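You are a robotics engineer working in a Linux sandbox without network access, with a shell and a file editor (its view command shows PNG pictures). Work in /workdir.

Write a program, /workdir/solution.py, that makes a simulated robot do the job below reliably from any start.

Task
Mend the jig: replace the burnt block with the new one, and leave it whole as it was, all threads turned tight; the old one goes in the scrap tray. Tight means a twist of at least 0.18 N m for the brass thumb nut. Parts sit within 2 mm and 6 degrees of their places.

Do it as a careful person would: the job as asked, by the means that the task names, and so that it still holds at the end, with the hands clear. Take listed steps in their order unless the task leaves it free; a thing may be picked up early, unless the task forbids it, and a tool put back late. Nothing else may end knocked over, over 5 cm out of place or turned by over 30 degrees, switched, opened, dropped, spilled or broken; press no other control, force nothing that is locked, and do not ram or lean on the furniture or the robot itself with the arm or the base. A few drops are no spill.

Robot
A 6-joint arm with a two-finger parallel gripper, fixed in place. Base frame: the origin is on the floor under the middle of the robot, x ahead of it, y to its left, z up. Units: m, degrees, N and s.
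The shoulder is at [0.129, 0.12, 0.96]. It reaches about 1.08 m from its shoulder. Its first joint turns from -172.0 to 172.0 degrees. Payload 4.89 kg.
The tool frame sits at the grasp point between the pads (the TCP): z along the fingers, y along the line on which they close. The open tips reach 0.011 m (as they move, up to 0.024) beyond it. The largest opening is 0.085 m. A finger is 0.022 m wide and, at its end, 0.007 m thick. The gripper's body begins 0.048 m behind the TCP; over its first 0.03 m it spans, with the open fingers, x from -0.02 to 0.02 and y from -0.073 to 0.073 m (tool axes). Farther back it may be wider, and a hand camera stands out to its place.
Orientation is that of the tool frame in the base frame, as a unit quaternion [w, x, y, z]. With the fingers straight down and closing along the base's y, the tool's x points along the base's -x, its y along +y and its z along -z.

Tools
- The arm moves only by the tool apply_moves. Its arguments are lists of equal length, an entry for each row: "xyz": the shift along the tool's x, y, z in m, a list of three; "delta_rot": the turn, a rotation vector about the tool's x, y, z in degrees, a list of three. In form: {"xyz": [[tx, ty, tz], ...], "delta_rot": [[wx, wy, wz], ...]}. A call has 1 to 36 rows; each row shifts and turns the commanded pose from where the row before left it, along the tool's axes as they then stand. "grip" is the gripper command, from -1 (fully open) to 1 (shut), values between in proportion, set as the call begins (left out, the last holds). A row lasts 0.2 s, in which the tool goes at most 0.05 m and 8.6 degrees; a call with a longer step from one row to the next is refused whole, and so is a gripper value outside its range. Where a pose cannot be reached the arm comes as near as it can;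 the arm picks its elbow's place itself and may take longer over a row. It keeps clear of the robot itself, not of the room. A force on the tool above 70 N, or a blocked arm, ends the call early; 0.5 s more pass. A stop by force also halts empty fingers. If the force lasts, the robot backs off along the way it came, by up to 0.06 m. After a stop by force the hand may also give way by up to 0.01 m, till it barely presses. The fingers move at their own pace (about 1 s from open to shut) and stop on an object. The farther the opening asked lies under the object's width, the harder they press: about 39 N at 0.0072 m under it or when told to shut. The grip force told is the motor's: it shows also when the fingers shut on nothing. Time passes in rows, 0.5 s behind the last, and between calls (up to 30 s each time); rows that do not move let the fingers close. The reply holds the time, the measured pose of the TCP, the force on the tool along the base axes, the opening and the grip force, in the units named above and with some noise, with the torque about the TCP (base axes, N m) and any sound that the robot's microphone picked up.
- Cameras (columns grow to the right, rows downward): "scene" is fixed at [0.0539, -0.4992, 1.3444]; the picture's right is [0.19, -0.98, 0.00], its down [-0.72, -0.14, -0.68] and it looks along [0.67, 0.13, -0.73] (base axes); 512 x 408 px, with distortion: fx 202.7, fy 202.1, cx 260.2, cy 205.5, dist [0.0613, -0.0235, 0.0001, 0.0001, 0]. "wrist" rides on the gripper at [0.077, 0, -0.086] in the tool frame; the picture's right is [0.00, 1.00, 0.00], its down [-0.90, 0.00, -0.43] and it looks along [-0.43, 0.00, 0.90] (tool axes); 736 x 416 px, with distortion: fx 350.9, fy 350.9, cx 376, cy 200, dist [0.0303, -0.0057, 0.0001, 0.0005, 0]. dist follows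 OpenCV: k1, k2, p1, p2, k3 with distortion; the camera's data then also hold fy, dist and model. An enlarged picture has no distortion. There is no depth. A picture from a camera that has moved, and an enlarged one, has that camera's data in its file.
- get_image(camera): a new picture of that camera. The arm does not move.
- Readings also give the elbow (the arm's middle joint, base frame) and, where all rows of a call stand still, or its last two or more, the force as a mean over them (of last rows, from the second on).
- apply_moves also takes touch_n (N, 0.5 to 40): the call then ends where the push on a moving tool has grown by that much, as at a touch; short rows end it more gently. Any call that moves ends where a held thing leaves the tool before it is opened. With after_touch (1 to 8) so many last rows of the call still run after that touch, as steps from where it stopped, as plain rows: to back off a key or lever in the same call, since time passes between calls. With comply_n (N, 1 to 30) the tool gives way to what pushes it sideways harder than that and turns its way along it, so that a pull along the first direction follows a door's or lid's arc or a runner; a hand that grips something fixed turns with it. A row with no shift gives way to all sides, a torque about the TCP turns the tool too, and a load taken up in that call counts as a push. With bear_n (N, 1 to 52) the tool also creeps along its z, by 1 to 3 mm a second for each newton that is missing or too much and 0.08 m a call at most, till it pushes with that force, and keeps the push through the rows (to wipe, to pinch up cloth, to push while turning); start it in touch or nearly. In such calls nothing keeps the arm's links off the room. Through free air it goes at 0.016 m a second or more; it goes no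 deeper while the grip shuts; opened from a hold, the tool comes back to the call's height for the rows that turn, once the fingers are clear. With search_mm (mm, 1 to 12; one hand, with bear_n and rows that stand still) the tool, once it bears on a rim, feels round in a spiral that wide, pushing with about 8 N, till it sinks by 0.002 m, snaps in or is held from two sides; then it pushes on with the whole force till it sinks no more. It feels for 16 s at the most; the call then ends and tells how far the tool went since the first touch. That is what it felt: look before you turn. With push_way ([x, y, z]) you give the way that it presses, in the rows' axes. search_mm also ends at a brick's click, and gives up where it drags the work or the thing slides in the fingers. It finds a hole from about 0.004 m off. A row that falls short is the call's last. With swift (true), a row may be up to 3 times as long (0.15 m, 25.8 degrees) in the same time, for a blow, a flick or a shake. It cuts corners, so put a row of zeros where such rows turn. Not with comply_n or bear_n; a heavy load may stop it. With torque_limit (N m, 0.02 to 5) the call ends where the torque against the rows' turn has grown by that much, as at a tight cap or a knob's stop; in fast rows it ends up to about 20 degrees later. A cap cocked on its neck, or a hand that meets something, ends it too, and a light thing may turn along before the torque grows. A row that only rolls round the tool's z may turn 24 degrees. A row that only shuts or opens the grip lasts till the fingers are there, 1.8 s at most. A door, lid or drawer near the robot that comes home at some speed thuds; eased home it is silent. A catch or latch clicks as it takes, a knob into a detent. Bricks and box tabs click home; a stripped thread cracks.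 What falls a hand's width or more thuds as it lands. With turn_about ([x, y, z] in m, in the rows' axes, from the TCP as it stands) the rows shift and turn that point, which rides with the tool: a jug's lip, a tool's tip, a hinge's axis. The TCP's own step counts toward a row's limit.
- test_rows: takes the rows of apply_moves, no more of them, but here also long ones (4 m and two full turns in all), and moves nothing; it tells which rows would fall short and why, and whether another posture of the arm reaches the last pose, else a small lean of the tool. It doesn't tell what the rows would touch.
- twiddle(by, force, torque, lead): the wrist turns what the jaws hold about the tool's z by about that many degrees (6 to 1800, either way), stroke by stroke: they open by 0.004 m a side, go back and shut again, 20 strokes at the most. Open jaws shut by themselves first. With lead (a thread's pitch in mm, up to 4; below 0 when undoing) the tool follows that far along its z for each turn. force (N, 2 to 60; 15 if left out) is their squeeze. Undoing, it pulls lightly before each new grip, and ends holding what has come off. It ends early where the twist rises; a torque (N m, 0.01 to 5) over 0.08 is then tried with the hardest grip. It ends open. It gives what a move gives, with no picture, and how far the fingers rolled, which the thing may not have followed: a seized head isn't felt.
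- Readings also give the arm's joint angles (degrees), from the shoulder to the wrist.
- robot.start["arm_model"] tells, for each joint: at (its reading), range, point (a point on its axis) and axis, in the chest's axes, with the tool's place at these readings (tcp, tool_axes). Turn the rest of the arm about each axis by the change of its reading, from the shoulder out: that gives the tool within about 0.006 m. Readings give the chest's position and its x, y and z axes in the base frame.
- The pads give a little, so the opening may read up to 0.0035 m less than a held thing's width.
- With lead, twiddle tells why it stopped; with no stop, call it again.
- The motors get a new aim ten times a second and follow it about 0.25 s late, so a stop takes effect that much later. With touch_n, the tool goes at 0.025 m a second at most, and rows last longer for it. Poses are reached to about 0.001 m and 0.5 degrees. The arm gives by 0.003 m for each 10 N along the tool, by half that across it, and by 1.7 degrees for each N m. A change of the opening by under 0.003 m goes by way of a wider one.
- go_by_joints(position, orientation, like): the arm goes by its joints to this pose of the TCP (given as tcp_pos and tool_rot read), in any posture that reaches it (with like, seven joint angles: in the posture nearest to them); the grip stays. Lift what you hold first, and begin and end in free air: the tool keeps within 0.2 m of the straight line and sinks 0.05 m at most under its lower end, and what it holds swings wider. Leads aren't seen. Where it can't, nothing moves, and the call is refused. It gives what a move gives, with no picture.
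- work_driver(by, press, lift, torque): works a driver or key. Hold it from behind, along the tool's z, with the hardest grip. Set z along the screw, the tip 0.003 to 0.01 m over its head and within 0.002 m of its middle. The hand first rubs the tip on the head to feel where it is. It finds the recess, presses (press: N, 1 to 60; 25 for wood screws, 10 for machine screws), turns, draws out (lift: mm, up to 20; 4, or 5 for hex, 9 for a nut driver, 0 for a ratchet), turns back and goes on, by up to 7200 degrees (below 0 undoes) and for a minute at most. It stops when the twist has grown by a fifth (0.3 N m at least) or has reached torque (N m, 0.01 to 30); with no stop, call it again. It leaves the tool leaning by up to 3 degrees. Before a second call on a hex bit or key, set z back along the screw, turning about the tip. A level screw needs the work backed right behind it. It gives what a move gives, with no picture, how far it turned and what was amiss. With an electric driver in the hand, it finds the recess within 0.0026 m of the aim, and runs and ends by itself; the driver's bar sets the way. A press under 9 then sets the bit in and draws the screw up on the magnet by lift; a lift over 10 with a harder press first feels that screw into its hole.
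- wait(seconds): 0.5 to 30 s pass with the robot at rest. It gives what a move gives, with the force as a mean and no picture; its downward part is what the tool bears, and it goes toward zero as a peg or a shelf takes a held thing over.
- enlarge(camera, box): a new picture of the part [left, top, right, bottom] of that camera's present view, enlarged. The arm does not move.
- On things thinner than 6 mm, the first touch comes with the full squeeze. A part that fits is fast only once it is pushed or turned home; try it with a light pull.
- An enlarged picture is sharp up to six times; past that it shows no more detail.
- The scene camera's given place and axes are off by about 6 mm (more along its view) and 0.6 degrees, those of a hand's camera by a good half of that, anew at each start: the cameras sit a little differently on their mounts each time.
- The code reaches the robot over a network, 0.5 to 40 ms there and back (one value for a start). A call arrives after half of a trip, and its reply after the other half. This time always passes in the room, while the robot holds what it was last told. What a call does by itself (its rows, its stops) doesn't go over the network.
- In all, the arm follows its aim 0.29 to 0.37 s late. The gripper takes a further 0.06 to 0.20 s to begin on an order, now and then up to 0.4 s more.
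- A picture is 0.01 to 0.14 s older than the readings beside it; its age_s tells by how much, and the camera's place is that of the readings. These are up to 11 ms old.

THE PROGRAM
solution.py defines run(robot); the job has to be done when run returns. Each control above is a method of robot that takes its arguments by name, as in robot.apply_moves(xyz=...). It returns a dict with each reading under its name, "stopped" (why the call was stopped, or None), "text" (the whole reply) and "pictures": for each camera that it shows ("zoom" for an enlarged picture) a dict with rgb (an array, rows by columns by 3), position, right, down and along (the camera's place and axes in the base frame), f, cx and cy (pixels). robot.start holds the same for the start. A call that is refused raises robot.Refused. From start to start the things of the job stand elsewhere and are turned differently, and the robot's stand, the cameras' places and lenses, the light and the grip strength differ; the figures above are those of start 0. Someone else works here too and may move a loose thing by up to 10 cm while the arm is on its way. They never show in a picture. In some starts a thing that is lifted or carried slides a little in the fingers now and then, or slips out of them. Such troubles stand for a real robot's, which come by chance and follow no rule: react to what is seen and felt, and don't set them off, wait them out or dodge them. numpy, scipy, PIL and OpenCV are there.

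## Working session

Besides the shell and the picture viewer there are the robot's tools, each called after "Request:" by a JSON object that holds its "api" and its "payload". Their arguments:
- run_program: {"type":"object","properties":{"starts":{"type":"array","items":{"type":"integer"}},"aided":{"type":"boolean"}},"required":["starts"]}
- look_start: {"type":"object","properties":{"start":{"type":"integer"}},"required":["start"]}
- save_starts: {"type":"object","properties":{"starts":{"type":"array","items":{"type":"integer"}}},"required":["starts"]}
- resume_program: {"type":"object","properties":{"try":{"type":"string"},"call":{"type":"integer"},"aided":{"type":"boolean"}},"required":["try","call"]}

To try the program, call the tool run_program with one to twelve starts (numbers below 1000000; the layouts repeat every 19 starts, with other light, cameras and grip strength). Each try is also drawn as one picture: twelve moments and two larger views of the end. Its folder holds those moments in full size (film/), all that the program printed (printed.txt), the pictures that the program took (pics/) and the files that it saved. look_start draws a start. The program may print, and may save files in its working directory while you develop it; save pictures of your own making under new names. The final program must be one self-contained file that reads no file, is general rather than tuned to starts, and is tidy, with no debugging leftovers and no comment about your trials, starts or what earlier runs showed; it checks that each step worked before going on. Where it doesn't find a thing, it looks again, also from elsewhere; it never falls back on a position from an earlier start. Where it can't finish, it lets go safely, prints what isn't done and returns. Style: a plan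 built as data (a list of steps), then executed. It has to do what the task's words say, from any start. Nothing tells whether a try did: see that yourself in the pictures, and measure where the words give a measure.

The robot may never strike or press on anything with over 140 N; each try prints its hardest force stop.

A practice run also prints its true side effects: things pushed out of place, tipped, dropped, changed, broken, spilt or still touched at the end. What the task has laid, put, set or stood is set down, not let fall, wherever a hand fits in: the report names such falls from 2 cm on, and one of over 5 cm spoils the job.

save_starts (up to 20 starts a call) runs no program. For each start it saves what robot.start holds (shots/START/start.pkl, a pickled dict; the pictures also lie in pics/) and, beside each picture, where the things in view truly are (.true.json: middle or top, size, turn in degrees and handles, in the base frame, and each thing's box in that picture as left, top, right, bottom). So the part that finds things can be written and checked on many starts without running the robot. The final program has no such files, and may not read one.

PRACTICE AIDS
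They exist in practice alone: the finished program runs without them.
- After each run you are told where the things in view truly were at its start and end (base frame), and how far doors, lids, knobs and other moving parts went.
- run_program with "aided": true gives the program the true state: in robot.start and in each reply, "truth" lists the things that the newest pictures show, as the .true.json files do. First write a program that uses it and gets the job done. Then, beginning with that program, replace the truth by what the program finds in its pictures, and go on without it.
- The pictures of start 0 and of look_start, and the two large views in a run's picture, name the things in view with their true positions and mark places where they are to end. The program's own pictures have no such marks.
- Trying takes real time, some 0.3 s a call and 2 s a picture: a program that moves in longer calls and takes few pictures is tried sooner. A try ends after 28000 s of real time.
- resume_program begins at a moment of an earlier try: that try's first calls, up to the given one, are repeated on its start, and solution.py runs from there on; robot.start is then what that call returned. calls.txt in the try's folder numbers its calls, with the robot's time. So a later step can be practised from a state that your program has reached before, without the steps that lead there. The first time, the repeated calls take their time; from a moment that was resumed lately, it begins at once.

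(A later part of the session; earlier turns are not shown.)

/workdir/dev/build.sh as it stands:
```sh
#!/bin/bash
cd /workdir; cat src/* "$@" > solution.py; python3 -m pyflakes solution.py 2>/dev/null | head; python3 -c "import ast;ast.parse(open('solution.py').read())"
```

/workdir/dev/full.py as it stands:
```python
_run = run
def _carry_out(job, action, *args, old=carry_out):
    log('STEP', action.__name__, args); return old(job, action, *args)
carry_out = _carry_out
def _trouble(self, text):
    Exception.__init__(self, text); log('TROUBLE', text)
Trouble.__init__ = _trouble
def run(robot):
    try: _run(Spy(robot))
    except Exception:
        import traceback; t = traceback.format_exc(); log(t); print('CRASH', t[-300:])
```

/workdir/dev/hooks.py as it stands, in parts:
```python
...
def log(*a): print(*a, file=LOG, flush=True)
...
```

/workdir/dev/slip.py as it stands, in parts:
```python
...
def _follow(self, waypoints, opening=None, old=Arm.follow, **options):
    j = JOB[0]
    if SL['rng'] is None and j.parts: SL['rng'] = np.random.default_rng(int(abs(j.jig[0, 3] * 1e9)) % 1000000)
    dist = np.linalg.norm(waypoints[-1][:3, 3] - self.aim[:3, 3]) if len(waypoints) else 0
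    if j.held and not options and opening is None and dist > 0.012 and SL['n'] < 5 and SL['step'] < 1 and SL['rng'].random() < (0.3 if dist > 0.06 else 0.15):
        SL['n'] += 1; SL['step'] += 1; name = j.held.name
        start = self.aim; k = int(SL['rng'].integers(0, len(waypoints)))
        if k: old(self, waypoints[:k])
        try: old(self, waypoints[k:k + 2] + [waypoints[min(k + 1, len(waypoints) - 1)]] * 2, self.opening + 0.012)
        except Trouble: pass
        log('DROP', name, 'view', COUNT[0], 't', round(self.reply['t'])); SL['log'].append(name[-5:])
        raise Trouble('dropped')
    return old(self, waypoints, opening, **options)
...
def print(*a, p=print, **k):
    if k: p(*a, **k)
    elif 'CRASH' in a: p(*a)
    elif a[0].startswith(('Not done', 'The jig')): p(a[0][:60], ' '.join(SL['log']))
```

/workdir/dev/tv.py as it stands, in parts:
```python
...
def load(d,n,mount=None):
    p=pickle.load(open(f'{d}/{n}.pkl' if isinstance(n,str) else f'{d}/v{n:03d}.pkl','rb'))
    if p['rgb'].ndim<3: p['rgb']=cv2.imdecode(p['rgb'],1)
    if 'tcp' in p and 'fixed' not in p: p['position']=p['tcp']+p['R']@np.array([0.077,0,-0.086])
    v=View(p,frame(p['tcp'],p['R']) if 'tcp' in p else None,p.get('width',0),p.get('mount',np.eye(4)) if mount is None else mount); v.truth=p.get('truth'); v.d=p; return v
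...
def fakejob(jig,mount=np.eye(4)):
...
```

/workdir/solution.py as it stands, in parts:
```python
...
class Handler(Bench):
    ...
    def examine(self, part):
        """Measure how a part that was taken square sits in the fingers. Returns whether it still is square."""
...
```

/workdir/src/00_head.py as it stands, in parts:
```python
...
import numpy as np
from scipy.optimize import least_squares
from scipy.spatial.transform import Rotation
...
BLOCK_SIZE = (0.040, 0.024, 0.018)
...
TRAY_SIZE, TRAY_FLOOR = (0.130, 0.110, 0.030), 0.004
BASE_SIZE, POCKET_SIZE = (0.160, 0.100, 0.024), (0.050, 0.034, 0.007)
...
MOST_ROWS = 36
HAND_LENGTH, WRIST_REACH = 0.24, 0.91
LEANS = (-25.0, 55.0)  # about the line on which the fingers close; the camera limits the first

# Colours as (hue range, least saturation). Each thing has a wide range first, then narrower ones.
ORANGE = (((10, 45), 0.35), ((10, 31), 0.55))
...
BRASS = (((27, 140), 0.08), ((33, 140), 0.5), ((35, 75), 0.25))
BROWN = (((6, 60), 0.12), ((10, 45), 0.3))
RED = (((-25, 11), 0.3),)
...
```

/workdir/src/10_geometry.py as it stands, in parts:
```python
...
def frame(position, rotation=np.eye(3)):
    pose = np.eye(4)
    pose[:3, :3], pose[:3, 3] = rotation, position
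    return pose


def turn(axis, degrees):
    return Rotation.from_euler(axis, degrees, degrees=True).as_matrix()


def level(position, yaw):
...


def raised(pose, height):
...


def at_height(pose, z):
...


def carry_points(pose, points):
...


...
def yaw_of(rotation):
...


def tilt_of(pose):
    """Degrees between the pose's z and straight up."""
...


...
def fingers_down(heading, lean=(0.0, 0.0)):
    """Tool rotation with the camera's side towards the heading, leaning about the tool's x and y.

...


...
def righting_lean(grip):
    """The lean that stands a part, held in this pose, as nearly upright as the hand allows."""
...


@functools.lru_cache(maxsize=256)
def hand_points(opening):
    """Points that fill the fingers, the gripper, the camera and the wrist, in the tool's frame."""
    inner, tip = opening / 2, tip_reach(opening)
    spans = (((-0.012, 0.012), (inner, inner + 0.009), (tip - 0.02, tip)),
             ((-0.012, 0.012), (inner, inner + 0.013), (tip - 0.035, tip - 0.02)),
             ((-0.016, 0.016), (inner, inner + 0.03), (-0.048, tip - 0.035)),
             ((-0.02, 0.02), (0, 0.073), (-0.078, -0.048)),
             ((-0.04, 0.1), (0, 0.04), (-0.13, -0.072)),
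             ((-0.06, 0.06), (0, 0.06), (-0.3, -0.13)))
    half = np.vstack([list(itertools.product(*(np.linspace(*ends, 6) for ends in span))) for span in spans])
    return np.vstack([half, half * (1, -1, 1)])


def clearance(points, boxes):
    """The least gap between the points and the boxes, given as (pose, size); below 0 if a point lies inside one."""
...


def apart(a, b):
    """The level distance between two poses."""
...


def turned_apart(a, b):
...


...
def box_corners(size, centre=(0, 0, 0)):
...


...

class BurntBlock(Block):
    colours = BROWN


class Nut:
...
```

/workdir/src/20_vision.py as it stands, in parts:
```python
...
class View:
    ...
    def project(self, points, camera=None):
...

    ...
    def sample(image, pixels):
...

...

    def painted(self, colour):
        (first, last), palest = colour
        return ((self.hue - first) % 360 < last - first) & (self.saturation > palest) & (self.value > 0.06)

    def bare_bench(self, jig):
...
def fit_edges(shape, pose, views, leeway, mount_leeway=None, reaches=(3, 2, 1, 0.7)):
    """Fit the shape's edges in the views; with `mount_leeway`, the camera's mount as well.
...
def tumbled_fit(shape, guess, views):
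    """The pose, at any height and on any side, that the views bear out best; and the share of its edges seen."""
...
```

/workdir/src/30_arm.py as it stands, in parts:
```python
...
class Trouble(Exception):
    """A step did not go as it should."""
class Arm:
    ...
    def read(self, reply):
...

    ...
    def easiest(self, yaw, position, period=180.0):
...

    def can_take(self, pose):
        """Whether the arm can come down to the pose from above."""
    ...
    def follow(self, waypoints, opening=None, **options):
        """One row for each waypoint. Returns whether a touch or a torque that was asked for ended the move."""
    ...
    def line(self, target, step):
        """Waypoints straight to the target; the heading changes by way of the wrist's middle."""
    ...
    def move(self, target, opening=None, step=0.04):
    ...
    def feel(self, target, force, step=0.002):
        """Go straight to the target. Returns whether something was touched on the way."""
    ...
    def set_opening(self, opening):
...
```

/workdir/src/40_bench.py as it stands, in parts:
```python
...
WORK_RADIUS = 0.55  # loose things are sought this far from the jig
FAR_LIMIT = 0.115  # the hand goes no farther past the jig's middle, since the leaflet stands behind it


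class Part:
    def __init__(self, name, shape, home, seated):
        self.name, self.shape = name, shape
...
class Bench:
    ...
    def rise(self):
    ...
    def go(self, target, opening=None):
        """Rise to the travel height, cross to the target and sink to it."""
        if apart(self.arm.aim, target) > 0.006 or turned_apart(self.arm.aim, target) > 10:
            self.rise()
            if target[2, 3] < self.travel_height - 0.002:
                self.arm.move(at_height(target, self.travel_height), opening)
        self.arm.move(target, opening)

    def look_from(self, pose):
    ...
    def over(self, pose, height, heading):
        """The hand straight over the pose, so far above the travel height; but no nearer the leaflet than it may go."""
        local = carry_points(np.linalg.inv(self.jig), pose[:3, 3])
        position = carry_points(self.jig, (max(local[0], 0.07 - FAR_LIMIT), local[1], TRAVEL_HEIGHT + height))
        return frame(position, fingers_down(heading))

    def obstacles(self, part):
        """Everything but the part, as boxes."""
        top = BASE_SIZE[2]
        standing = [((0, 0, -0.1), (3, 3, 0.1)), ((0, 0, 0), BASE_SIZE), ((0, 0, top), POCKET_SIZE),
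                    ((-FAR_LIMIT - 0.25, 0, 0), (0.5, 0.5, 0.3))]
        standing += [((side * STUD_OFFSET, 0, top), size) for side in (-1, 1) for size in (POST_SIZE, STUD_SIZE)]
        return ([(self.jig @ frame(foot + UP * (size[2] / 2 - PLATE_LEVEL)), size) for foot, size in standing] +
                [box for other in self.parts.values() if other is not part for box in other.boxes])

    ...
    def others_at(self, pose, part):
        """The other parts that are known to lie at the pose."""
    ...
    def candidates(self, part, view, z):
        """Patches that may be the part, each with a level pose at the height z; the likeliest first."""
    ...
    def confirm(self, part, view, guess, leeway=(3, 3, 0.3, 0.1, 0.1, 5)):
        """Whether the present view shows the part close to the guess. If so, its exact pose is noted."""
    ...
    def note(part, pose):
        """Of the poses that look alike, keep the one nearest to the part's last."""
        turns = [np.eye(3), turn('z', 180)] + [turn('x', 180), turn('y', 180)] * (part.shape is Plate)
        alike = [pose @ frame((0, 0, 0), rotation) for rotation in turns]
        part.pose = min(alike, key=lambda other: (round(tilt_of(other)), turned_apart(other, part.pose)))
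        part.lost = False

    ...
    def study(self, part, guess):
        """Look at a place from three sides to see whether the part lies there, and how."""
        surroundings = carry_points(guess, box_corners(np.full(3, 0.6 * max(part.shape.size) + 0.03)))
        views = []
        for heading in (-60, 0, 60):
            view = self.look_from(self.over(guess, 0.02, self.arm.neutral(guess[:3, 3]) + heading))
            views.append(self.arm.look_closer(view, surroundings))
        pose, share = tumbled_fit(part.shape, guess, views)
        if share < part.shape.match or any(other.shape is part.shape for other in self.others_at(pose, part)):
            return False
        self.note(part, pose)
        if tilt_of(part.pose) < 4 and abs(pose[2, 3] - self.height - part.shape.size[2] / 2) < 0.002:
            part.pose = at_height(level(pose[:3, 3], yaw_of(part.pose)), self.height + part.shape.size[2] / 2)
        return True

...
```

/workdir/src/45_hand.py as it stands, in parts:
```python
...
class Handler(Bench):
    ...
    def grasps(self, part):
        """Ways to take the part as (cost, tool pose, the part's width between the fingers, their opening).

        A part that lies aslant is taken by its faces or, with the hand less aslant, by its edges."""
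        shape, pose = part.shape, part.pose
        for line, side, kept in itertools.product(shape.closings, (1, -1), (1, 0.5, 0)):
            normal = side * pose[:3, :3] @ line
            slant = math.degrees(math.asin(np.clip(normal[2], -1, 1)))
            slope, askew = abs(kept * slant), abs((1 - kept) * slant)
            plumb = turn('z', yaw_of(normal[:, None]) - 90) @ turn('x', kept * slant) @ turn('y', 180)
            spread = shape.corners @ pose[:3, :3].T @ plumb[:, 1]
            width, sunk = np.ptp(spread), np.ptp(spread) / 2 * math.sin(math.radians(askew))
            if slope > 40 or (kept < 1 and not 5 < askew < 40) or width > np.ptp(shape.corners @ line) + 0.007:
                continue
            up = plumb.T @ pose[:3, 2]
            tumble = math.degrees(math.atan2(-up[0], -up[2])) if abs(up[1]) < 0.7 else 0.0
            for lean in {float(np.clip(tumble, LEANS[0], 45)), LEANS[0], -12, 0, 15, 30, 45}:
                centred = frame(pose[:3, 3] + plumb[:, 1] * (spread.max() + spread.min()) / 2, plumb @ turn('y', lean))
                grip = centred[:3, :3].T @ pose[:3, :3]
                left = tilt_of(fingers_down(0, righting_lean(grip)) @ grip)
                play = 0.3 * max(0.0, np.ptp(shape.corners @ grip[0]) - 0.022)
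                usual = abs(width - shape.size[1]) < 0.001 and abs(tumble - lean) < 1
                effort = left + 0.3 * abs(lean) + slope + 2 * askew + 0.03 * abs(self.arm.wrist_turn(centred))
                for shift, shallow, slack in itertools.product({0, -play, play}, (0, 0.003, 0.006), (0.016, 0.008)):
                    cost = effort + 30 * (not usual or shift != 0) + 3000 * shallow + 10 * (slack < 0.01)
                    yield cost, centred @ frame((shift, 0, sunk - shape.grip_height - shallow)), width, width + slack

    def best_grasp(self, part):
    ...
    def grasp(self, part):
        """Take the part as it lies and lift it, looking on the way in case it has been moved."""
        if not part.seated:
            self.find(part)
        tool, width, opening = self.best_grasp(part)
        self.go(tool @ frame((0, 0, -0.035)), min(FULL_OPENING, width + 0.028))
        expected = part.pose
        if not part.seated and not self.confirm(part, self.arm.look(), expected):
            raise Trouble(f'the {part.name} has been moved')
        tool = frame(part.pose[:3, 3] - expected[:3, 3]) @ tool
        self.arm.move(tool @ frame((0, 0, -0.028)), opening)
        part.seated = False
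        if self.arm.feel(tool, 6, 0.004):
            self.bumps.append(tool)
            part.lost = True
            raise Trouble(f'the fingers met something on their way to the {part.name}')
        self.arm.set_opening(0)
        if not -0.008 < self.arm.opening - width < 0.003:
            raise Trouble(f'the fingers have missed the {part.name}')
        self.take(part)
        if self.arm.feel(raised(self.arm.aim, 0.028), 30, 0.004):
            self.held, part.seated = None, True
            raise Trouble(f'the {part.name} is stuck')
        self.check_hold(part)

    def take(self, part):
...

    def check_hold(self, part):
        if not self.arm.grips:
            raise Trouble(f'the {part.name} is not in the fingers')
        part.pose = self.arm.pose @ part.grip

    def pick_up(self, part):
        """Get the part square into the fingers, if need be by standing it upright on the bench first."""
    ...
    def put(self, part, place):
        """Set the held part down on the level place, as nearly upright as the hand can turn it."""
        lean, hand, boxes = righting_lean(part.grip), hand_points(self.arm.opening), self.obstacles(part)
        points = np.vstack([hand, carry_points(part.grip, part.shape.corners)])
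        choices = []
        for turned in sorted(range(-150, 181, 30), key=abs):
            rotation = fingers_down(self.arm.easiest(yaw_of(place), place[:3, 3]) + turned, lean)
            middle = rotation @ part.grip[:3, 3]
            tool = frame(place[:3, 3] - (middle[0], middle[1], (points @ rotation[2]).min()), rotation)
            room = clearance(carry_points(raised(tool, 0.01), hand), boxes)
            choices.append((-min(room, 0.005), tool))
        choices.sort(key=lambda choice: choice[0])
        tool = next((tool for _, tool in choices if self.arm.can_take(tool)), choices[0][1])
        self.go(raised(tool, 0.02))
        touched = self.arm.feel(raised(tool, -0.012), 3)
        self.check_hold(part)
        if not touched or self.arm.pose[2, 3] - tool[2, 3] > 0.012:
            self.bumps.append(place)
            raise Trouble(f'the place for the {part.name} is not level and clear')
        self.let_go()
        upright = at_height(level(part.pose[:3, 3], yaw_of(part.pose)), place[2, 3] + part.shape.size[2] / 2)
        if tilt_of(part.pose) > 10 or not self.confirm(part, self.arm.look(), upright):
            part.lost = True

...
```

View /tmp/m.png

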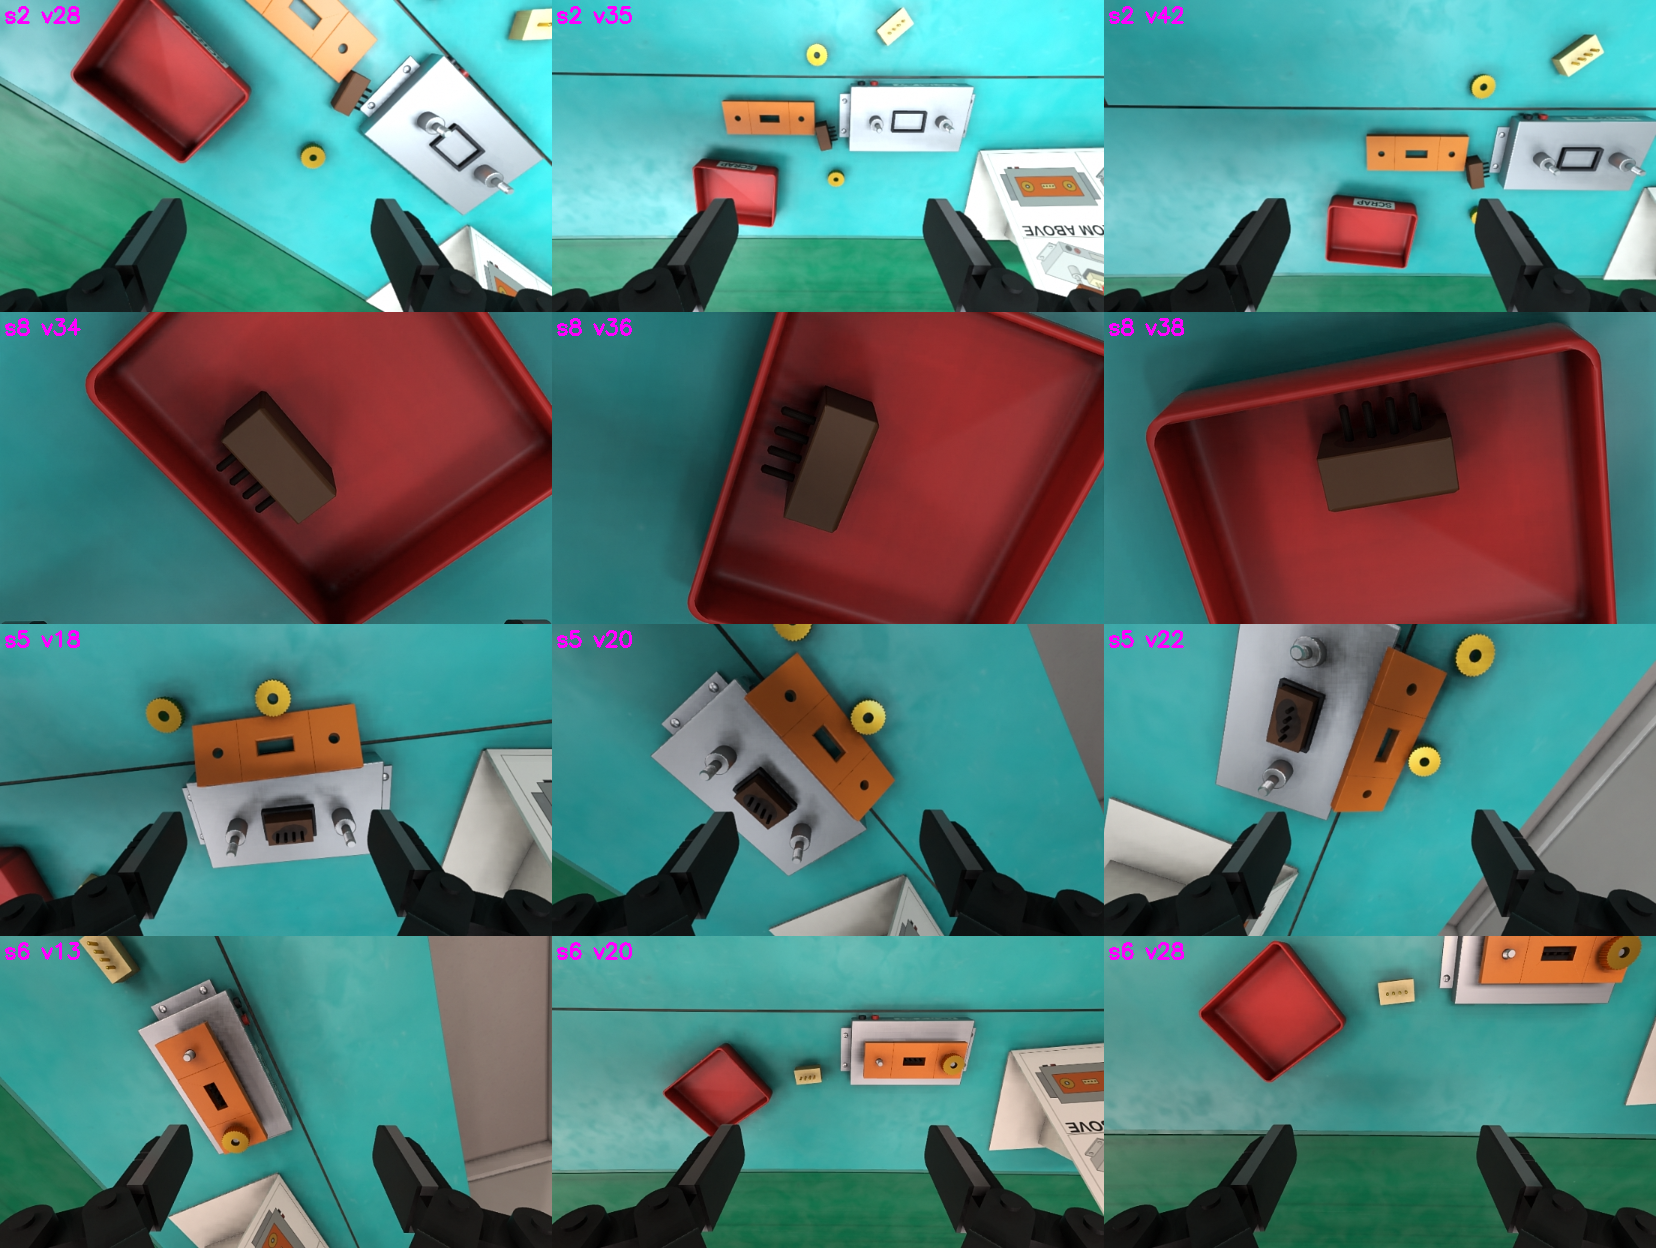

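```bash
cd /workdir; grep -A150 "STEP fit ('plate" runs/027_start9/log.txt | grep -v "view\|rest" | sed -n 25,56p | cut -c1-210 | sed -E 's/ +/ /g; s/T\[[^]]*\]//'; echo; grep -A40 "STUDY plate view 23" runs/027_start5/log.txt | grep -v "view\|rest" | head -9 | cut -c1-170 | sed -E 's/ +/ /g';  grep -A12 "STUDY plate view 37" runs/027_start5/log.txt | grep -v "view\|rest" | head -9 | cut -c1-170 | sed -E 's/ +/ /g'
```

```text
TROUBLE the plate has been moved
348 t530 regroup.set_opening.follow r1 p[ 592.6 -663.9 806.4] h-191.3 l[-0.1 0.2] F[0.3 0.1 0.2]  w84.8 g0 
349 t531 rise.move.follow r2 p[ 592.8 -663.5 867.1] h-191.3 l[-0.1 0.2] F[-0.2 0. -0.7]  w84.8 g0 
350 t532 go.move.follow r1 p[ 592.8 -663.6 867.4] h-191.3 l[-0.1 0.2] F[ 0.1 0.4 -0.2]  w84.8 g0 
 edges Plate at [ 661.64 -724.91 754.28] yaw 166.3 moved [ 0.76 -0.02 -0.02 0.01 0.07 -0.18] share 0.85
355 t535 go.move.follow r4 p[ 668.1 -725.7 868. ] h-193.5 l[ -0. -24.7] F[ 0.3 -0.3 0.4]  w80.5 g0 
356 t536 go.move.follow r2 p[ 669.4 -727. 815.2] h-193.5 l[ -0. -24.9] F[0.1 0.4 0.3]  w80.5 g0 
 edges Plate at [ 660.65 -724.71 754.94] yaw 166.4 moved [1. 0.05 0.66 0. 0.04 0.1 ] share 0.95
360 t539 grasp.move.follow r1 p[ 670.3 -727.5 810. ] h-193.5 l[ -0. -24.9] F[-0.2 -0.7 0. ]  w68.5 g0 
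361 t541 grasp.feel.follow r7 p[ 680.8 -728.6 784.2] h-193.5 l[ -0. -24.9] F[ 0.2 0.6 -0.3]  w68.5 g0 
362 t543 grasp.set_opening.follow r1 p[ 680.6 -728.9 786.3] h-193.5 l[ 0.1 -25. ] F[-0.4 0.2 2.8]  w0.0 g30 
TROUBLE the fingers have missed the plate
364 t546 regroup.set_opening.follow r1 p[ 680.4 -728.8 786.6] h-193.5 l[ -0. -24.9] F[ 0.2 -0.2 1.3]  w10.1 g0 
365 t547 rise.move.follow r3 p[ 681.9 -728.6 868.4] h-193.5 l[ -0. -24.9] F[-0.4 -0.7 0.4]  w10.1 g0 
366 t548 go.move.follow r4 p[ 653.1 -724.4 866.5] h-193.5 l[ 0. -6.5] F[-1.1 -0.4 0.6]  w85.3 g0 out of reach, approached as far as the arm can: row 4 (row 4: joint 3 at its end (1 is at 
 edges Plate at [ 660.31 -732.39 754.51] yaw 166.4 moved [ 0.2 -0.05 0.1 0. -0.01 -0.01] share 0.85
371 t552 go.move.follow r3 p[ 666.6 -734.1 867.1] h-193.8 l[ 0. -24.8] F[ 0.6 0.6 -0.2]  w80.4 g0 
372 t553 go.move.follow r2 p[ 665.8 -735.1 815.6] h-193.8 l[ 0. -24.8] F[ 0. 0.5 -0.2]  w80.4 g0 
 edges Plate at [ 659.86 -732.26 754.87] yaw 166.4 moved [ 0.47 -0.02 0.36 0. 0.06 -0.04] share 0.93
376 t556 grasp.move.follow r1 p[ 668. -735. 809.1] h-193.8 l[ 0. -24.8] F[-1. 0.6 -0.5]  w68.3 g0 
377 t558 grasp.feel.follow r7 p[ 680.3 -737.2 783. ] h-193.8 l[ 0. -24.7] F[-0.1 0.1 -0.1]  w68.3 g0 
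378 t560 grasp.set_opening.follow r1 p[ 680.3 -737.4 786.2] h-193.8 l[ 0.1 -24.9] F[-0.4 0.6 3.5]  w0.0 g30 
TROUBLE the fingers have missed the plate
380 t563 regroup.set_opening.follow r1 p[ 680.1 -737.3 786.6] h-193.9 l[ -0. -24.9] F[ 0.2 -0. 1. ]  w10.2 g0 
381 t564 rise.move.follow r3 p[ 680.2 -737.3 868.2] h-193.9 l[ 0. -24.8] F[-0.5 -0.7 -1.4]  w10.2 g0 
382 t566 go.move.follow r4 p[ 656.7 -733.5 867.2] h-193.8 l[ 0. -9.1] F[ 0.2 -0.3 -0.2]  w84.6 g0 out of reach, approached as far as the arm can: row 3 (row 3: joint 3 at its end (1 is at the
 edges Plate at [ 659.57 -739.49 754.49] yaw 162.9 moved [-0.77 0.12 0.04 -0. -0.03 0.04] share 0.80
387 t569 go.move.follow r3 p[ 666.2 -741.4 866.6] h-197.2 l[ 0.3 -24.9] F[ 0.6 -0.2 -0.3]  w80.8 g0 
388 t570 go.move.follow r2 p[ 666.7 -741.8 814.1] h-197.2 l[ 0.3 -25.1] F[ 0.5 -0.4 0.2]  w80.8 g0 
 edges Plate at [ 658.16 -738.8 754.83] yaw 162.8 moved [ 1.55 -0.24 0.34 0. 0.05 -0.02] share 0.93
392 t573 grasp.move.follow r1 p[ 666.8 -741.8 808.1] h-197.2 l[ 0.3 -25.1] F[0.2 0.1 0.9]  w68.8 g0 
393 t575 grasp.feel.follow r8 p[ 678.5 -745. 783.6] h-197.2 l[ 0.3 -25.1] F[-0.1 -0.3 -0.3]  w68.8 g0 

142 t275 go.move.follow r6 p[ 627.5 -407.1 866.8] h-183.5 l[31.1 13.5] F[-0.3 0.3 -0.3] T[-0.01 -0.03 0.02] w80.3 g0 
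143 t276 go.move.follow r2 p[ 626.7 -404.9 820.7] h-183.5 l[31.1 13.5] F[ 0.3 0.2 -0.3] T[-0.03 0.04 0. ] w80.3 g0 
 edges Plate at [ 646.48 -439.05 767.35] yaw -179.2 moved [-0.12 0.49 -0.13 -0. 0. 0.06] share 0.93
147 t279 grasp.move.follow r1 p[ 625.3 -410.1 814.6] h-183.5 l[31.1 13.5] F[-0.5 -0.6 0.6] T[ 0.01 0.04 -0.01] w67.6 g0 
148 t282 grasp.feel.follow r8 p[ 617.9 -425.1 790.1] h-183.5 l[31.1 13.5] F[0.3 1. 0.6] T[ 0. 0.01 -0.04] w67.6 g0 
149 t283 grasp.set_opening.follow r1 p[ 618.4 -424.2 793.9] h-183.6 l[31.8 13. ] F[-0.4 1.8 2.4] T[-0.05 -0.01 0. ] w0.0 g25 stopped in row 1: the held thing left th
TROUBLE stopped in row 1: the held thing left the tool; the commanded pose is now the measured one
151 t285 regroup.set_opening.follow r1 p[ 618.5 -424. 794.1] h-183.6 l[31.8 13. ] F[0. 0. 0.9] T[0. 0.01 0.01] w10.2 g0 
152 t287 rise.move.follow r2 p[ 616.5 -422. 865.9] h-183.6 l[31.8 13. ] F[-0.4 0.4 0.5] T[-0.01 -0.03 -0.01] w10.2 g0 
176 t312 go.move.follow r5 p[ 670.1 -408.5 866.6] h-176.5 l[ 32.3 -10.7] F[-0.6 -0.6 -1. ] T[-0.02 -0.01 0.02] w80.3 g0 
177 t314 go.move.follow r2 p[ 669.2 -409. 820.1] h-176.5 l[ 32.3 -10.5] F[-0.5 0.1 0.3] T[ 0. -0.04 0.01] w80.3 g0 
 edges Plate at [ 647.14 -440.79 767.59] yaw -179.9 moved [ 0.16 0.05 -0.06 -0.01 0.03 -0.01] share 0.96
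181 t316 grasp.move.follow r1 p[ 671.5 -413.2 814.6] h-176.5 l[ 32.3 -10.5] F[-0.2 0.2 0. ] T[-0.02 0. 0.04] w68.2 g0 
182 t319 grasp.feel.follow r8 p[ 677. -426.8 791.3] h-176.5 l[ 32.3 -10.5] F[-0.4 0.2 -0.6] T[-0.01 -0.03 0.02] w68.2 g0 
183 t320 grasp.set_opening.follow r1 p[ 677.1 -425.8 794.3] h-176.5 l[ 32.6 -10.5] F[-0.5 2.2 4.6] T[-0.06 0.06 0. ] w0.0 g26 
TROUBLE the fingers have missed the plate
185 t323 regroup.set_opening.follow r1 p[ 676.9 -425.5 794.3] h-176.5 l[ 32.4 -10.5] F[-0.3 0.4 0.3] T[-0.03 -0.01 -0.01] w9.8 g0 
```

```bash
cd /workdir; python3 - <<'E'
def sub(f, a, b):
    s = open(f).read(); assert s.count(a) == 1, (f, a, s.count(a)); open(f, 'w').write(s.replace(a, b))
sub('src/00_head.py', "# Colours as (hue range, least saturation). Each thing has a wide range first, then narrower ones.", "# Colours as (hue range, least saturation and, for a dark thing, most brightness against the picture's median).\n# Each thing has a wide range first, then narrower ones that part it from its neighbours.")
sub('src/00_head.py', "BROWN = (((6, 60), 0.12), ((10, 45), 0.3))", "BROWN = (((6, 60), 0.12), ((10, 45), 0.3), ((8, 50), 0.2, 0.75))")
sub('src/00_head.py', "HAND_LENGTH, WRIST_REACH = 0.24, 0.91", "HAND_LENGTH, WRIST_REACH, EASY_REACH = 0.24, 0.92, 0.87")
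sub('src/20_vision.py', '''    def painted(self, colour):
        (first, last), palest = colour
        return ((self.hue - first) % 360 < last - first) & (self.saturation > palest) & (self.value > 0.06)
''', '''    def painted(self, hues, palest, brightest=np.inf):
        lit = (self.value > 0.06) & (self.value < brightest * np.median(self.value[::8, ::8]))
        return ((self.hue - hues[0]) % 360 < hues[1] - hues[0]) & (self.saturation > palest) & lit
''')
s = open('src/20_vision.py').read()
import re
s = re.sub(r"(self|view)\.painted\((?!self)", r"\1.painted(*", s); open('src/20_vision.py', 'w').write(s)
sub('src/10_geometry.py', '''class BurntBlock(Block):
    colours = BROWN
''', '''class BurntBlock(Block):
    colours, match = BROWN, 0.45
    corners = box_corners(BLOCK_SIZE)  # its pins are black and do not show in its outline
''')
sub('src/10_geometry.py', '''@functools.lru_cache''', '''def filling(spans):
    """A grid of points through a box that is given by its span along each axis."""
    return np.array(list(itertools.product(*(np.linspace(*span, 7) for span in spans))))


@functools.lru_cache''')
sub('src/10_geometry.py', '''    spans = (((-0.012, 0.012), (inner, inner + 0.009)''', '''    boxes = (((-0.012, 0.012), (inner, inner + 0.009)''')
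sub('src/10_geometry.py', "    half = np.vstack([list(itertools.product(*(np.linspace(*ends, 6) for ends in span))) for span in spans])", "    half = np.vstack([filling(spans) for spans in boxes])")
sub('src/40_bench.py', '''        """Rise to the travel height, cross to the target and sink to it."""
        if apart(self.arm.aim, target) > 0.006 or turned_apart(self.arm.aim, target) > 10:
            self.rise()
            if target[2, 3] < self.travel_height - 0.002:
                self.arm.move(at_height(target, self.travel_height), opening)
        self.arm.move(target, opening)
''', '''        """Rise clear of everything, cross to the target and sink to it."""
        crossing = apart(self.arm.aim, target) > 0.006 or turned_apart(self.arm.aim, target) > 10
        if crossing and self.held:
            self.carry(self.held, target)
        elif crossing:
            self.rise()
            if target[2, 3] < self.travel_height - 0.002:
                self.arm.move(at_height(target, self.travel_height), opening)
        self.arm.move(target, opening)

    def carry(self, part, target):
        """Take the held part over the target, gently and low, so that it has not far to fall if it slips."""
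        body = filling(zip(part.shape.corners.min(0), part.shape.corners.max(0)))
        points = np.vstack([hand_points(self.arm.opening), carry_points(part.grip, body)])
        anything_loose = (at_height(self.jig, self.height), (3, 3, 2 * TRAY_SIZE[2]))
        boxes, path, heights = self.obstacles(part) + [anything_loose], [self.arm.aim, *self.arm.line(target, 0.012)], []
        for pose in path:
            heights.append(self.travel_height + 0.03)
            while clearance(carry_points(at_height(pose, heights[-1] - 0.003), points), boxes) > 0.009:
                heights[-1] -= 0.003
        path = [at_height(pose, z) for pose, z in zip(path, maximum_filter1d(heights, 3))]
        steps = [step for before, pose in zip([self.arm.aim] + path, path)
                 for step in [at_height(pose, (before[2, 3] + pose[2, 3]) / 2)] * (abs(pose[2, 3] - before[2, 3]) > 0.04) + [pose]]
        if self.arm.follow(steps, touch_n=10):
            raise Trouble(f'the {part.name} met something on its way')
        self.check_hold(part)

    def check_hold(self, part):
        if not self.arm.grips:
            raise Trouble(f'the {part.name} is not in the fingers')
        part.pose = self.arm.pose @ part.grip
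''')
sub('src/45_hand.py', '''    def check_hold(self, part):
        if not self.arm.grips:
            raise Trouble(f'the {part.name} is not in the fingers')
        part.pose = self.arm.pose @ part.grip

''', '')
sub('src/00_head.py', "from scipy.optimize", "from scipy.ndimage import maximum_filter1d\nfrom scipy.optimize")
sub('src/40_bench.py', '''        """The hand straight over the pose, so far above the travel height; but no nearer the leaflet than it may go."""
        local = carry_points(np.linalg.inv(self.jig), pose[:3, 3])
''', '''        """The hand straight over the pose, so far above the travel height, or as near to there as it may go."""
        outward = (pose[:3, 3] - self.arm.foot) * (1, 1, 0)
        within_reach = self.arm.foot + outward * min(1.0, EASY_REACH / np.linalg.norm(outward))
        local = carry_points(np.linalg.inv(self.jig), within_reach)
''')
sub('src/40_bench.py', "[turn('x', 180), turn('y', 180)] * (part.shape is Plate)", "[turn('x', 180), turn('y', 180)] * (part.shape in (Plate, BurntBlock))")
sub('src/45_hand.py', '''                play = 0.3 * max(0.0, np.ptp(shape.corners @ grip[0]) - 0.022)
''', '')
sub('src/45_hand.py', '''            up = plumb.T''', '''            shifts = {share * (shape.size[0] - shape.size[1]) * (abs(line[0]) < 0.5) for share in (0, 0.25, -0.25, 0.5, -0.5)}
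            up = plumb.T''')
sub('src/45_hand.py', '''                for shift, shallow, slack in itertools.product({0, -play, play}, (0, 0.003, 0.006), (0.016, 0.008)):
                    cost = effort + 30 * (not usual or shift != 0) + 3000 * shallow + 10 * (slack < 0.01)
                    yield cost, centred @ frame((shift, 0, sunk - shape.grip_height - shallow)), width, width + slack
''', '''                for shift, shallow, slack in itertools.product(shifts, (0, 0.003, 0.006), (0.016, 0.008)):
                    cost = effort + 30 * (not usual or shift != 0) + 200 * abs(shift) + 3000 * shallow + 10 * (slack < 0.01)
                    tool = frame(shift * pose[:3, 0]) @ centred @ frame((0, 0, sunk - shape.grip_height - shallow))
                    yield cost, tool, width, width + slack
''')
sub('src/45_hand.py', '''        if self.arm.feel(tool, 6, 0.004):
            self.bumps.append(tool)
            part.lost = True
            raise Trouble(f'the fingers met something on their way to the {part.name}')
        self.arm.set_opening(0)
        if not -0.008 < self.arm.opening - width < 0.003:
            raise Trouble(f'the fingers have missed the {part.name}')
        self.take(part)
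''', '''        self.bumps.append(tool)  # until it has proved good
        if self.arm.feel(tool, 6, 0.004):
            part.lost = True
            raise Trouble(f'the fingers met something on their way to the {part.name}')
        self.arm.set_opening(0)
        if not -0.008 < self.arm.opening - width < 0.003:
            raise Trouble(f'the fingers have missed the {part.name}')
        self.bumps.pop()
        self.take(part)
''')
s = open('src/45_hand.py').read()
a, b = s.index("        lean, hand, boxes = righting_lean"), s.index("        self.go(raised(tool, 0.02))")
s = s[:a] + '''        hand, boxes = hand_points(self.arm.opening), self.obstacles(part)
        points = np.vstack([hand, carry_points(part.grip, part.shape.corners)])
        choices = []
        for share, turned in itertools.product((1, 0.6, 0), sorted(range(-150, 181, 30), key=abs)):
            heading = self.arm.easiest(yaw_of(place), place[:3, 3]) + turned
            rotation = fingers_down(heading, share * np.array(righting_lean(part.grip)))
            middle = rotation @ part.grip[:3, 3]
            tool = frame(place[:3, 3] - (middle[0], middle[1], (points @ rotation[2]).min()), rotation)
            choices.append((-min(0.005, clearance(carry_points(raised(tool, 0.01), hand), boxes)), tool))
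        choices.sort(key=lambda choice: choice[0])
        tool = next((tool for _, tool in choices if self.arm.can_take(tool)), choices[0][1])
''' + s[b:]
s = s.replace("self.arm.pose[2, 3] - tool[2, 3] > 0.012:", "self.arm.pose[2, 3] - tool[2, 3] > 0.014:")
open('src/45_hand.py', 'w').write(s)
E
grep -n "painted" src/*.py | cut -c1-140
cat > /tmp/a.py <<'E'
exec(open('dev/tv.py').read())
def job(v):
    j = fakejob(v.d['jig'])
    shapes = {'near nut':Nut,'far nut':Nut,'plate':Plate,'burnt block':BurntBlock,'new block':Block,'tray':Tray}
    for k,(pose,grip,seated) in v.d['parts'].items(): j.parts[k]=Part(k,shapes[k],pose,False)
    return j
for n in (28,35,42):
    v=load('runs/027_start2',n); j=job(v); print(n,[g[:2,3].round(3) for g,_ in j.candidates(j.parts['burnt block'],v,0.77)])
for n in (38,70):
    vs=[load('runs/027_start8',k) for k in (n-4,n-2,n)]; pose,share=tumbled_fit(BurntBlock,level((.445,-.596,.77),0),vs); print(pose[:3,3]*1e3,tilt_of(pose),yaw_of(pose),share)
for s,n,g in ((8,44,(.575,-.427)),(8,51,(.518,-.375)),(2,34,(.592,-.614)),(2,41,(.668,-.385))):
    vs=[load('runs/027_start%d'%s,k) for k in (n-4,n-2,n)]; pose,share=tumbled_fit(BurntBlock,level((*g,.77),0),vs); print('false',share)
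E
python3 /tmp/a.py;  grep -E "edges Burnt|TROUBLE" runs/027_start8/log.txt | sed -n '/has been moved/,$p;/edges/h' | grep -B1 "has been moved" | cut -c1-150 | head
```

```text
src/20_vision.py:71:    def painted(self, hues, palest, brightest=np.inf):
src/20_vision.py:78:        coloured = self.painted(*TURQUOISE) & self.clear()
src/20_vision.py:136:    own = view.sample(view.painted(*shape.colours[0]), track - inset * normal[:, None])
src/20_vision.py:188:    for pixels in view.patches(view.painted(*WARM) & view.clear()):
src/20_vision.py:191:        surround = view.sample(view.painted(*TURQUOISE), ring[None]).mean()
src/20_vision.py:202:        mask = cv2.morphologyEx((view.painted(*colour) & view.clear()).astype(np.uint8), cv2.MORPH_OPEN, np.ones((3, 3)
28 [array([ 0.57, -0.54]), array([ 0.59, -0.61])]
35 [array([ 0.57, -0.54]), array([ 0.6 , -0.61]), array([ 0.67, -0.39])]
42 [array([ 0.57, -0.54]), array([ 0.57, -0.42]), array([ 0.67, -0.39])]
[ 446.7  -595.69  765.3 ] 89.38864877345694 -77.3044416187824 0.5344827586206896
[ 446.7  -595.53  765.06] 88.95954481863684 -77.20263345030885 0.6896551724137931
false 0.14905149051490515
false 0.4041666666666667
false 0.13821138211382114
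false 0.3089430894308943
TROUBLE the burnt block has been moved
--
   edges BurntBlock at [ 446.59 -595.6   766.19] yaw 102.8 moved [-0.13 -0.92 -0.09  0.    0.    0.24] share 0.61
TROUBLE the burnt block has been moved
```

```bash
cd /workdir; python3 - <<'E'
def sub(f, a, b):
    s = open(f).read(); assert s.count(a) == 1, (f, a, s.count(a)); open(f, 'w').write(s.replace(a, b))
s = open('src/40_bench.py').read()
a, b = s.index("        path = [at_height(pose, z) for pose, z in zip(path, maximum"), s.index("            raise Trouble(f'the {part.name} met something on its way')")
s = s[:a] + '''        heights = grey_dilation(heights, structure=(-0.06, -0.03, 0, 0, 0, -0.03, -0.06))  # ramps, not steps
        start, *path = [at_height(pose, z) for pose, z in zip(path, heights)]
        self.arm.move(start)
        if self.arm.follow(path, touch_n=10):
''' + s[b:]
open('src/40_bench.py', 'w').write(s)
sub('src/00_head.py', "maximum_filter1d", "grey_dilation")
E
cat > /tmp/a.py <<'E'
exec(open('dev/tv.py').read())
R=[]; items=[]
for d in sorted(glob.glob('runs/026_*')):
    ns=[int(l.split()[1]) for l in open(d+'/log.txt') if l.startswith('   view') and 'is_scrapped.confirm.look_closer' in l][:1]
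    for n in ns:
        v=load(d,n); p=v.d['parts']['burnt block'][0]; items.append((v,p))
        px=v.project(carry_points(p,[[x,y,0.009] for x in (-.017,.017) for y in (-.009,.009)]))[None]
        R.append((v.sample(v.value,px).max()/np.median(v.value), v.sample(v.hue,px).mean(), v.sample(v.saturation,px).mean()))
print(np.array(R).T)
S=[[load('runs/027_start8',k) for k in (n-4,n-2,n)] for n in (38,70,51)]+[[load('runs/027_start2',k) for k in (37,39,41)]]
G=[(.445,-.596),(.445,-.596),(.518,-.375),(.668,-.385)]
for c in (((6,60),0.12),((6,60),0.12,0.85),((0,60),0.12,0.85),((-10,60),0.12,0.85),((-10,100),0.05,0.85)):
    BurntBlock.colours=(c,((10,45),0.3,0.85))
    print(c,[round(tumbled_fit(BurntBlock,level((*g,.77),0),vs)[1],2) for vs,g in zip(S,G)], np.array([fit_edges(BurntBlock,p,[v],(3,3,.3,.1,.1,5))[1] for v,p in items]))
E
python3 /tmp/a.py
```

```text
[[ 0.7   0.65  0.73  0.71  0.69  0.72  0.69  0.69  0.7   0.7   0.69  0.71]
 [21.04 21.38 21.62 20.52 23.4  18.38 19.95 21.41 21.2  19.93 21.81 21.87]
 [ 0.41  0.41  0.51  0.44  0.46  0.39  0.45  0.53  0.47  0.47  0.37  0.49]]
((6, 60), 0.12) [0.53, 0.69, 0.4, 0.31] [1.   1.   1.   1.   1.   1.   1.   1.   1.   1.   0.93 1.  ]
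((6, 60), 0.12, 0.85) [0.53, 0.69, 0.0, 0.0] [1.   1.   1.   1.   1.   1.   1.   1.   1.   1.   0.93 1.  ]
((0, 60), 0.12, 0.85) [0.59, 0.71, 0.0, 0.0] [1. 1. 1. 1. 1. 1. 1. 1. 1. 1. 1. 1.]
((-10, 60), 0.12, 0.85) [0.6, 0.71, 0.0, 0.0] [1. 1. 1. 1. 1. 1. 1. 1. 1. 1. 1. 1.]
((-10, 100), 0.05, 0.85) [0.59, 0.71, 0.0, 0.0] [1. 1. 1. 1. 1. 1. 1. 1. 1. 1. 1. 1.]
```

```bash
cd /workdir; python3 - <<'E'
def sub(f, a, b):
    s = open(f).read(); assert s.count(a) == 1, (f, a, s.count(a)); open(f, 'w').write(s.replace(a, b))
sub('src/00_head.py', "BROWN = (((6, 60), 0.12), ((10, 45), 0.3), ((8, 50), 0.2, 0.75))", "BROWN = (((0, 60), 0.12, 0.9), ((10, 45), 0.25, 0.9), ((8, 50), 0.2, 0.72))")
sub('src/40_bench.py', '''        if share < part.shape.match or any(other.shape is part.shape for other in self.others_at(pose, part)):
            return False
''', '''        if share < part.shape.match or any(abs(pose[2, 3] - other.pose[2, 3]) < 0.008 for other in self.others_at(pose, part)):
            return False
''')
s = open('dev/slip.py').read()
s = s.replace("if j.held and not options and opening", "if j.held and options in ({}, {'touch_n': 10}, {'touch_n': 30}) and opening").replace("old(self, waypoints[:k])", "old(self, waypoints[:k], **options)").replace("self.opening + 0.012)\n        except", "self.opening + 0.012, **options)\n        except")
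s = s.replace("(0.3 if dist > 0.06 else 0.15)", "(0.4 if dist > 0.06 else 0.12)")
open('dev/slip.py', 'w').write(s)
E
grep -n "options" dev/slip.py | cut -c1-200; dev/build.sh dev/hooks.py dev/full.py dev/slip.py; python3 -c "import ast;ast.parse(open('solution.py').read())"
cat > /tmp/a.py <<'E'
exec(open('dev/tv.py').read())
d='runs/026_start102'
def job(v):
    j = fakejob(v.d['jig'])
    shapes = {'near nut':Nut,'far nut':Nut,'plate':Plate,'burnt block':BurntBlock,'new block':Block,'tray':Tray}
    for k,(pose,grip,seated) in v.d['parts'].items(): j.parts[k]=Part(k,shapes[k],pose,False); j.parts[k].grip=grip
    j.arm.aim=v.d['aim']; j.arm.opening=v.d['width']; j.arm.pose=v.d['aim']; j.arm.grips=True
    return j
ns=[int(l.split()[1]) for l in open(d+'/log.txt') if l.startswith('   view') and 'pick_up.examine.look' in l and 'closer' not in l]
for n in ns:
    v=load(d,n); j=job(v); p=j.parts[v.d['held']]; j.held=p
    j.arm.move=lambda t: print('  start',round(t[2,3]*1e3))
    j.arm.follow=lambda ws,**k: print('  ',[int(carry_points(w@p.grip,p.shape.corners)[:,2].min()*1e3) for w in ws])
    t0=time.time(); j.carry(p,raised(p.home@np.linalg.inv(p.grip),0.02)); print(p.name,'%.1fs'%(time.time()-t0))
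E
python3 /tmp/a.py
```

```text
12:def _follow(self, waypoints, opening=None, old=Arm.follow, **options):
16:    if j.held and options in ({}, {'touch_n': 10}, {'touch_n': 30}) and opening is None and dist > 0.012 and SL['n'] < 5 and SL['step'] < 1 and SL['rng'].random() < (0.4 if dist > 0.06 else 0.12):
19:        if k: old(self, waypoints[:k], **options)
20:        try: old(self, waypoints[k:k + 2] + [waypoints[min(k + 1, len(waypoints) - 1)]] * 2, self.opening + 0.012, **options)
24:    return old(self, waypoints, opening, **options)
  start 822
   [789, 789]
new block 0.1s
  start 813
   [791, 790]
plate 0.1s
  start 816
   [790, 790]
near nut 0.1s
  start 816
   [790, 790]
far nut 0.1s
```

```bash
cd /workdir; sed -i 's|t0=time.time(); j.carry|p.home={Plate:j.jig,Block:raised(j.jig,-0.014),Nut:j.jig@frame(((0.048 if p.name[0]=="n" else -0.048),0,0.0125))}[p.shape]; t0=time.time(); j.carry|' /tmp/a.py; python3 /tmp/a.py
```

```text
  start 822
   [789, 789, 789, 795, 813, 813, 822, 822, 822, 801]
new block 0.4s
  start 813
   [791, 791, 791, 791, 791, 791, 791, 791, 791, 791, 791, 791, 800, 821, 821, 824, 824, 824, 824, 824, 824, 824]
plate 1.0s
  start 816
   [790, 790, 790, 811, 811, 814, 820, 823, 823, 823, 823]
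near nut 0.5s
  start 816
   [790, 790, 790, 790, 790, 811, 811, 811, 814, 814, 841, 871, 871, 871, 871]
far nut 0.6s
```

```bash
cd /workdir; python3 - <<'E'
def sub(f, a, b):
    s = open(f).read(); assert s.count(a) == 1, (f, a, s.count(a)); open(f, 'w').write(s.replace(a, b))
f='src/40_bench.py'
sub(f, "since the leaflet stands behind it\n", """since the leaflet stands behind it
# Zones to keep out of, as (foot, size) in the jig's axes: behind that limit, and as high as any loose thing.
LEAFLET_ZONE = ((-FAR_LIMIT - 0.25, 0, 0), (0.5, 0.5, 0.3))
LOOSE_ZONE = ((0, 0, 0), (3, 3, TRAY_SIZE[2]))
""")
sub(f, '''    def obstacles(self, part):
        """Everything but the part, as boxes."""''', '''    def obstacles(self, part, zone):
        """Everything but the part, and the zone, as boxes."""''')
sub(f, '''((0, 0, top), POCKET_SIZE),
                    ((-FAR_LIMIT - 0.25, 0, 0), (0.5, 0.5, 0.3))]''', '''((0, 0, top), POCKET_SIZE), zone]''')
sub(f, '''        anything_loose = (at_height(self.jig, self.height), (3, 3, 2 * TRAY_SIZE[2]))
        boxes, path, heights = self.obstacles(part) + [anything_loose], ''', '''        boxes, path, heights = self.obstacles(part, LOOSE_ZONE), ''')
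s=open('src/45_hand.py').read().replace("self.obstacles(part)", "self.obstacles(part, LEAFLET_ZONE)"); open('src/45_hand.py','w').write(s)
E
python3 /tmp/a.py | tail -3; dev/build.sh dev/hooks.py dev/full.py dev/slip.py
```

```text
  start 816
   [790, 790, 790, 790, 790, 811, 811, 811, 814, 814, 820, 823, 823, 823, 823]
far nut 0.7s
```

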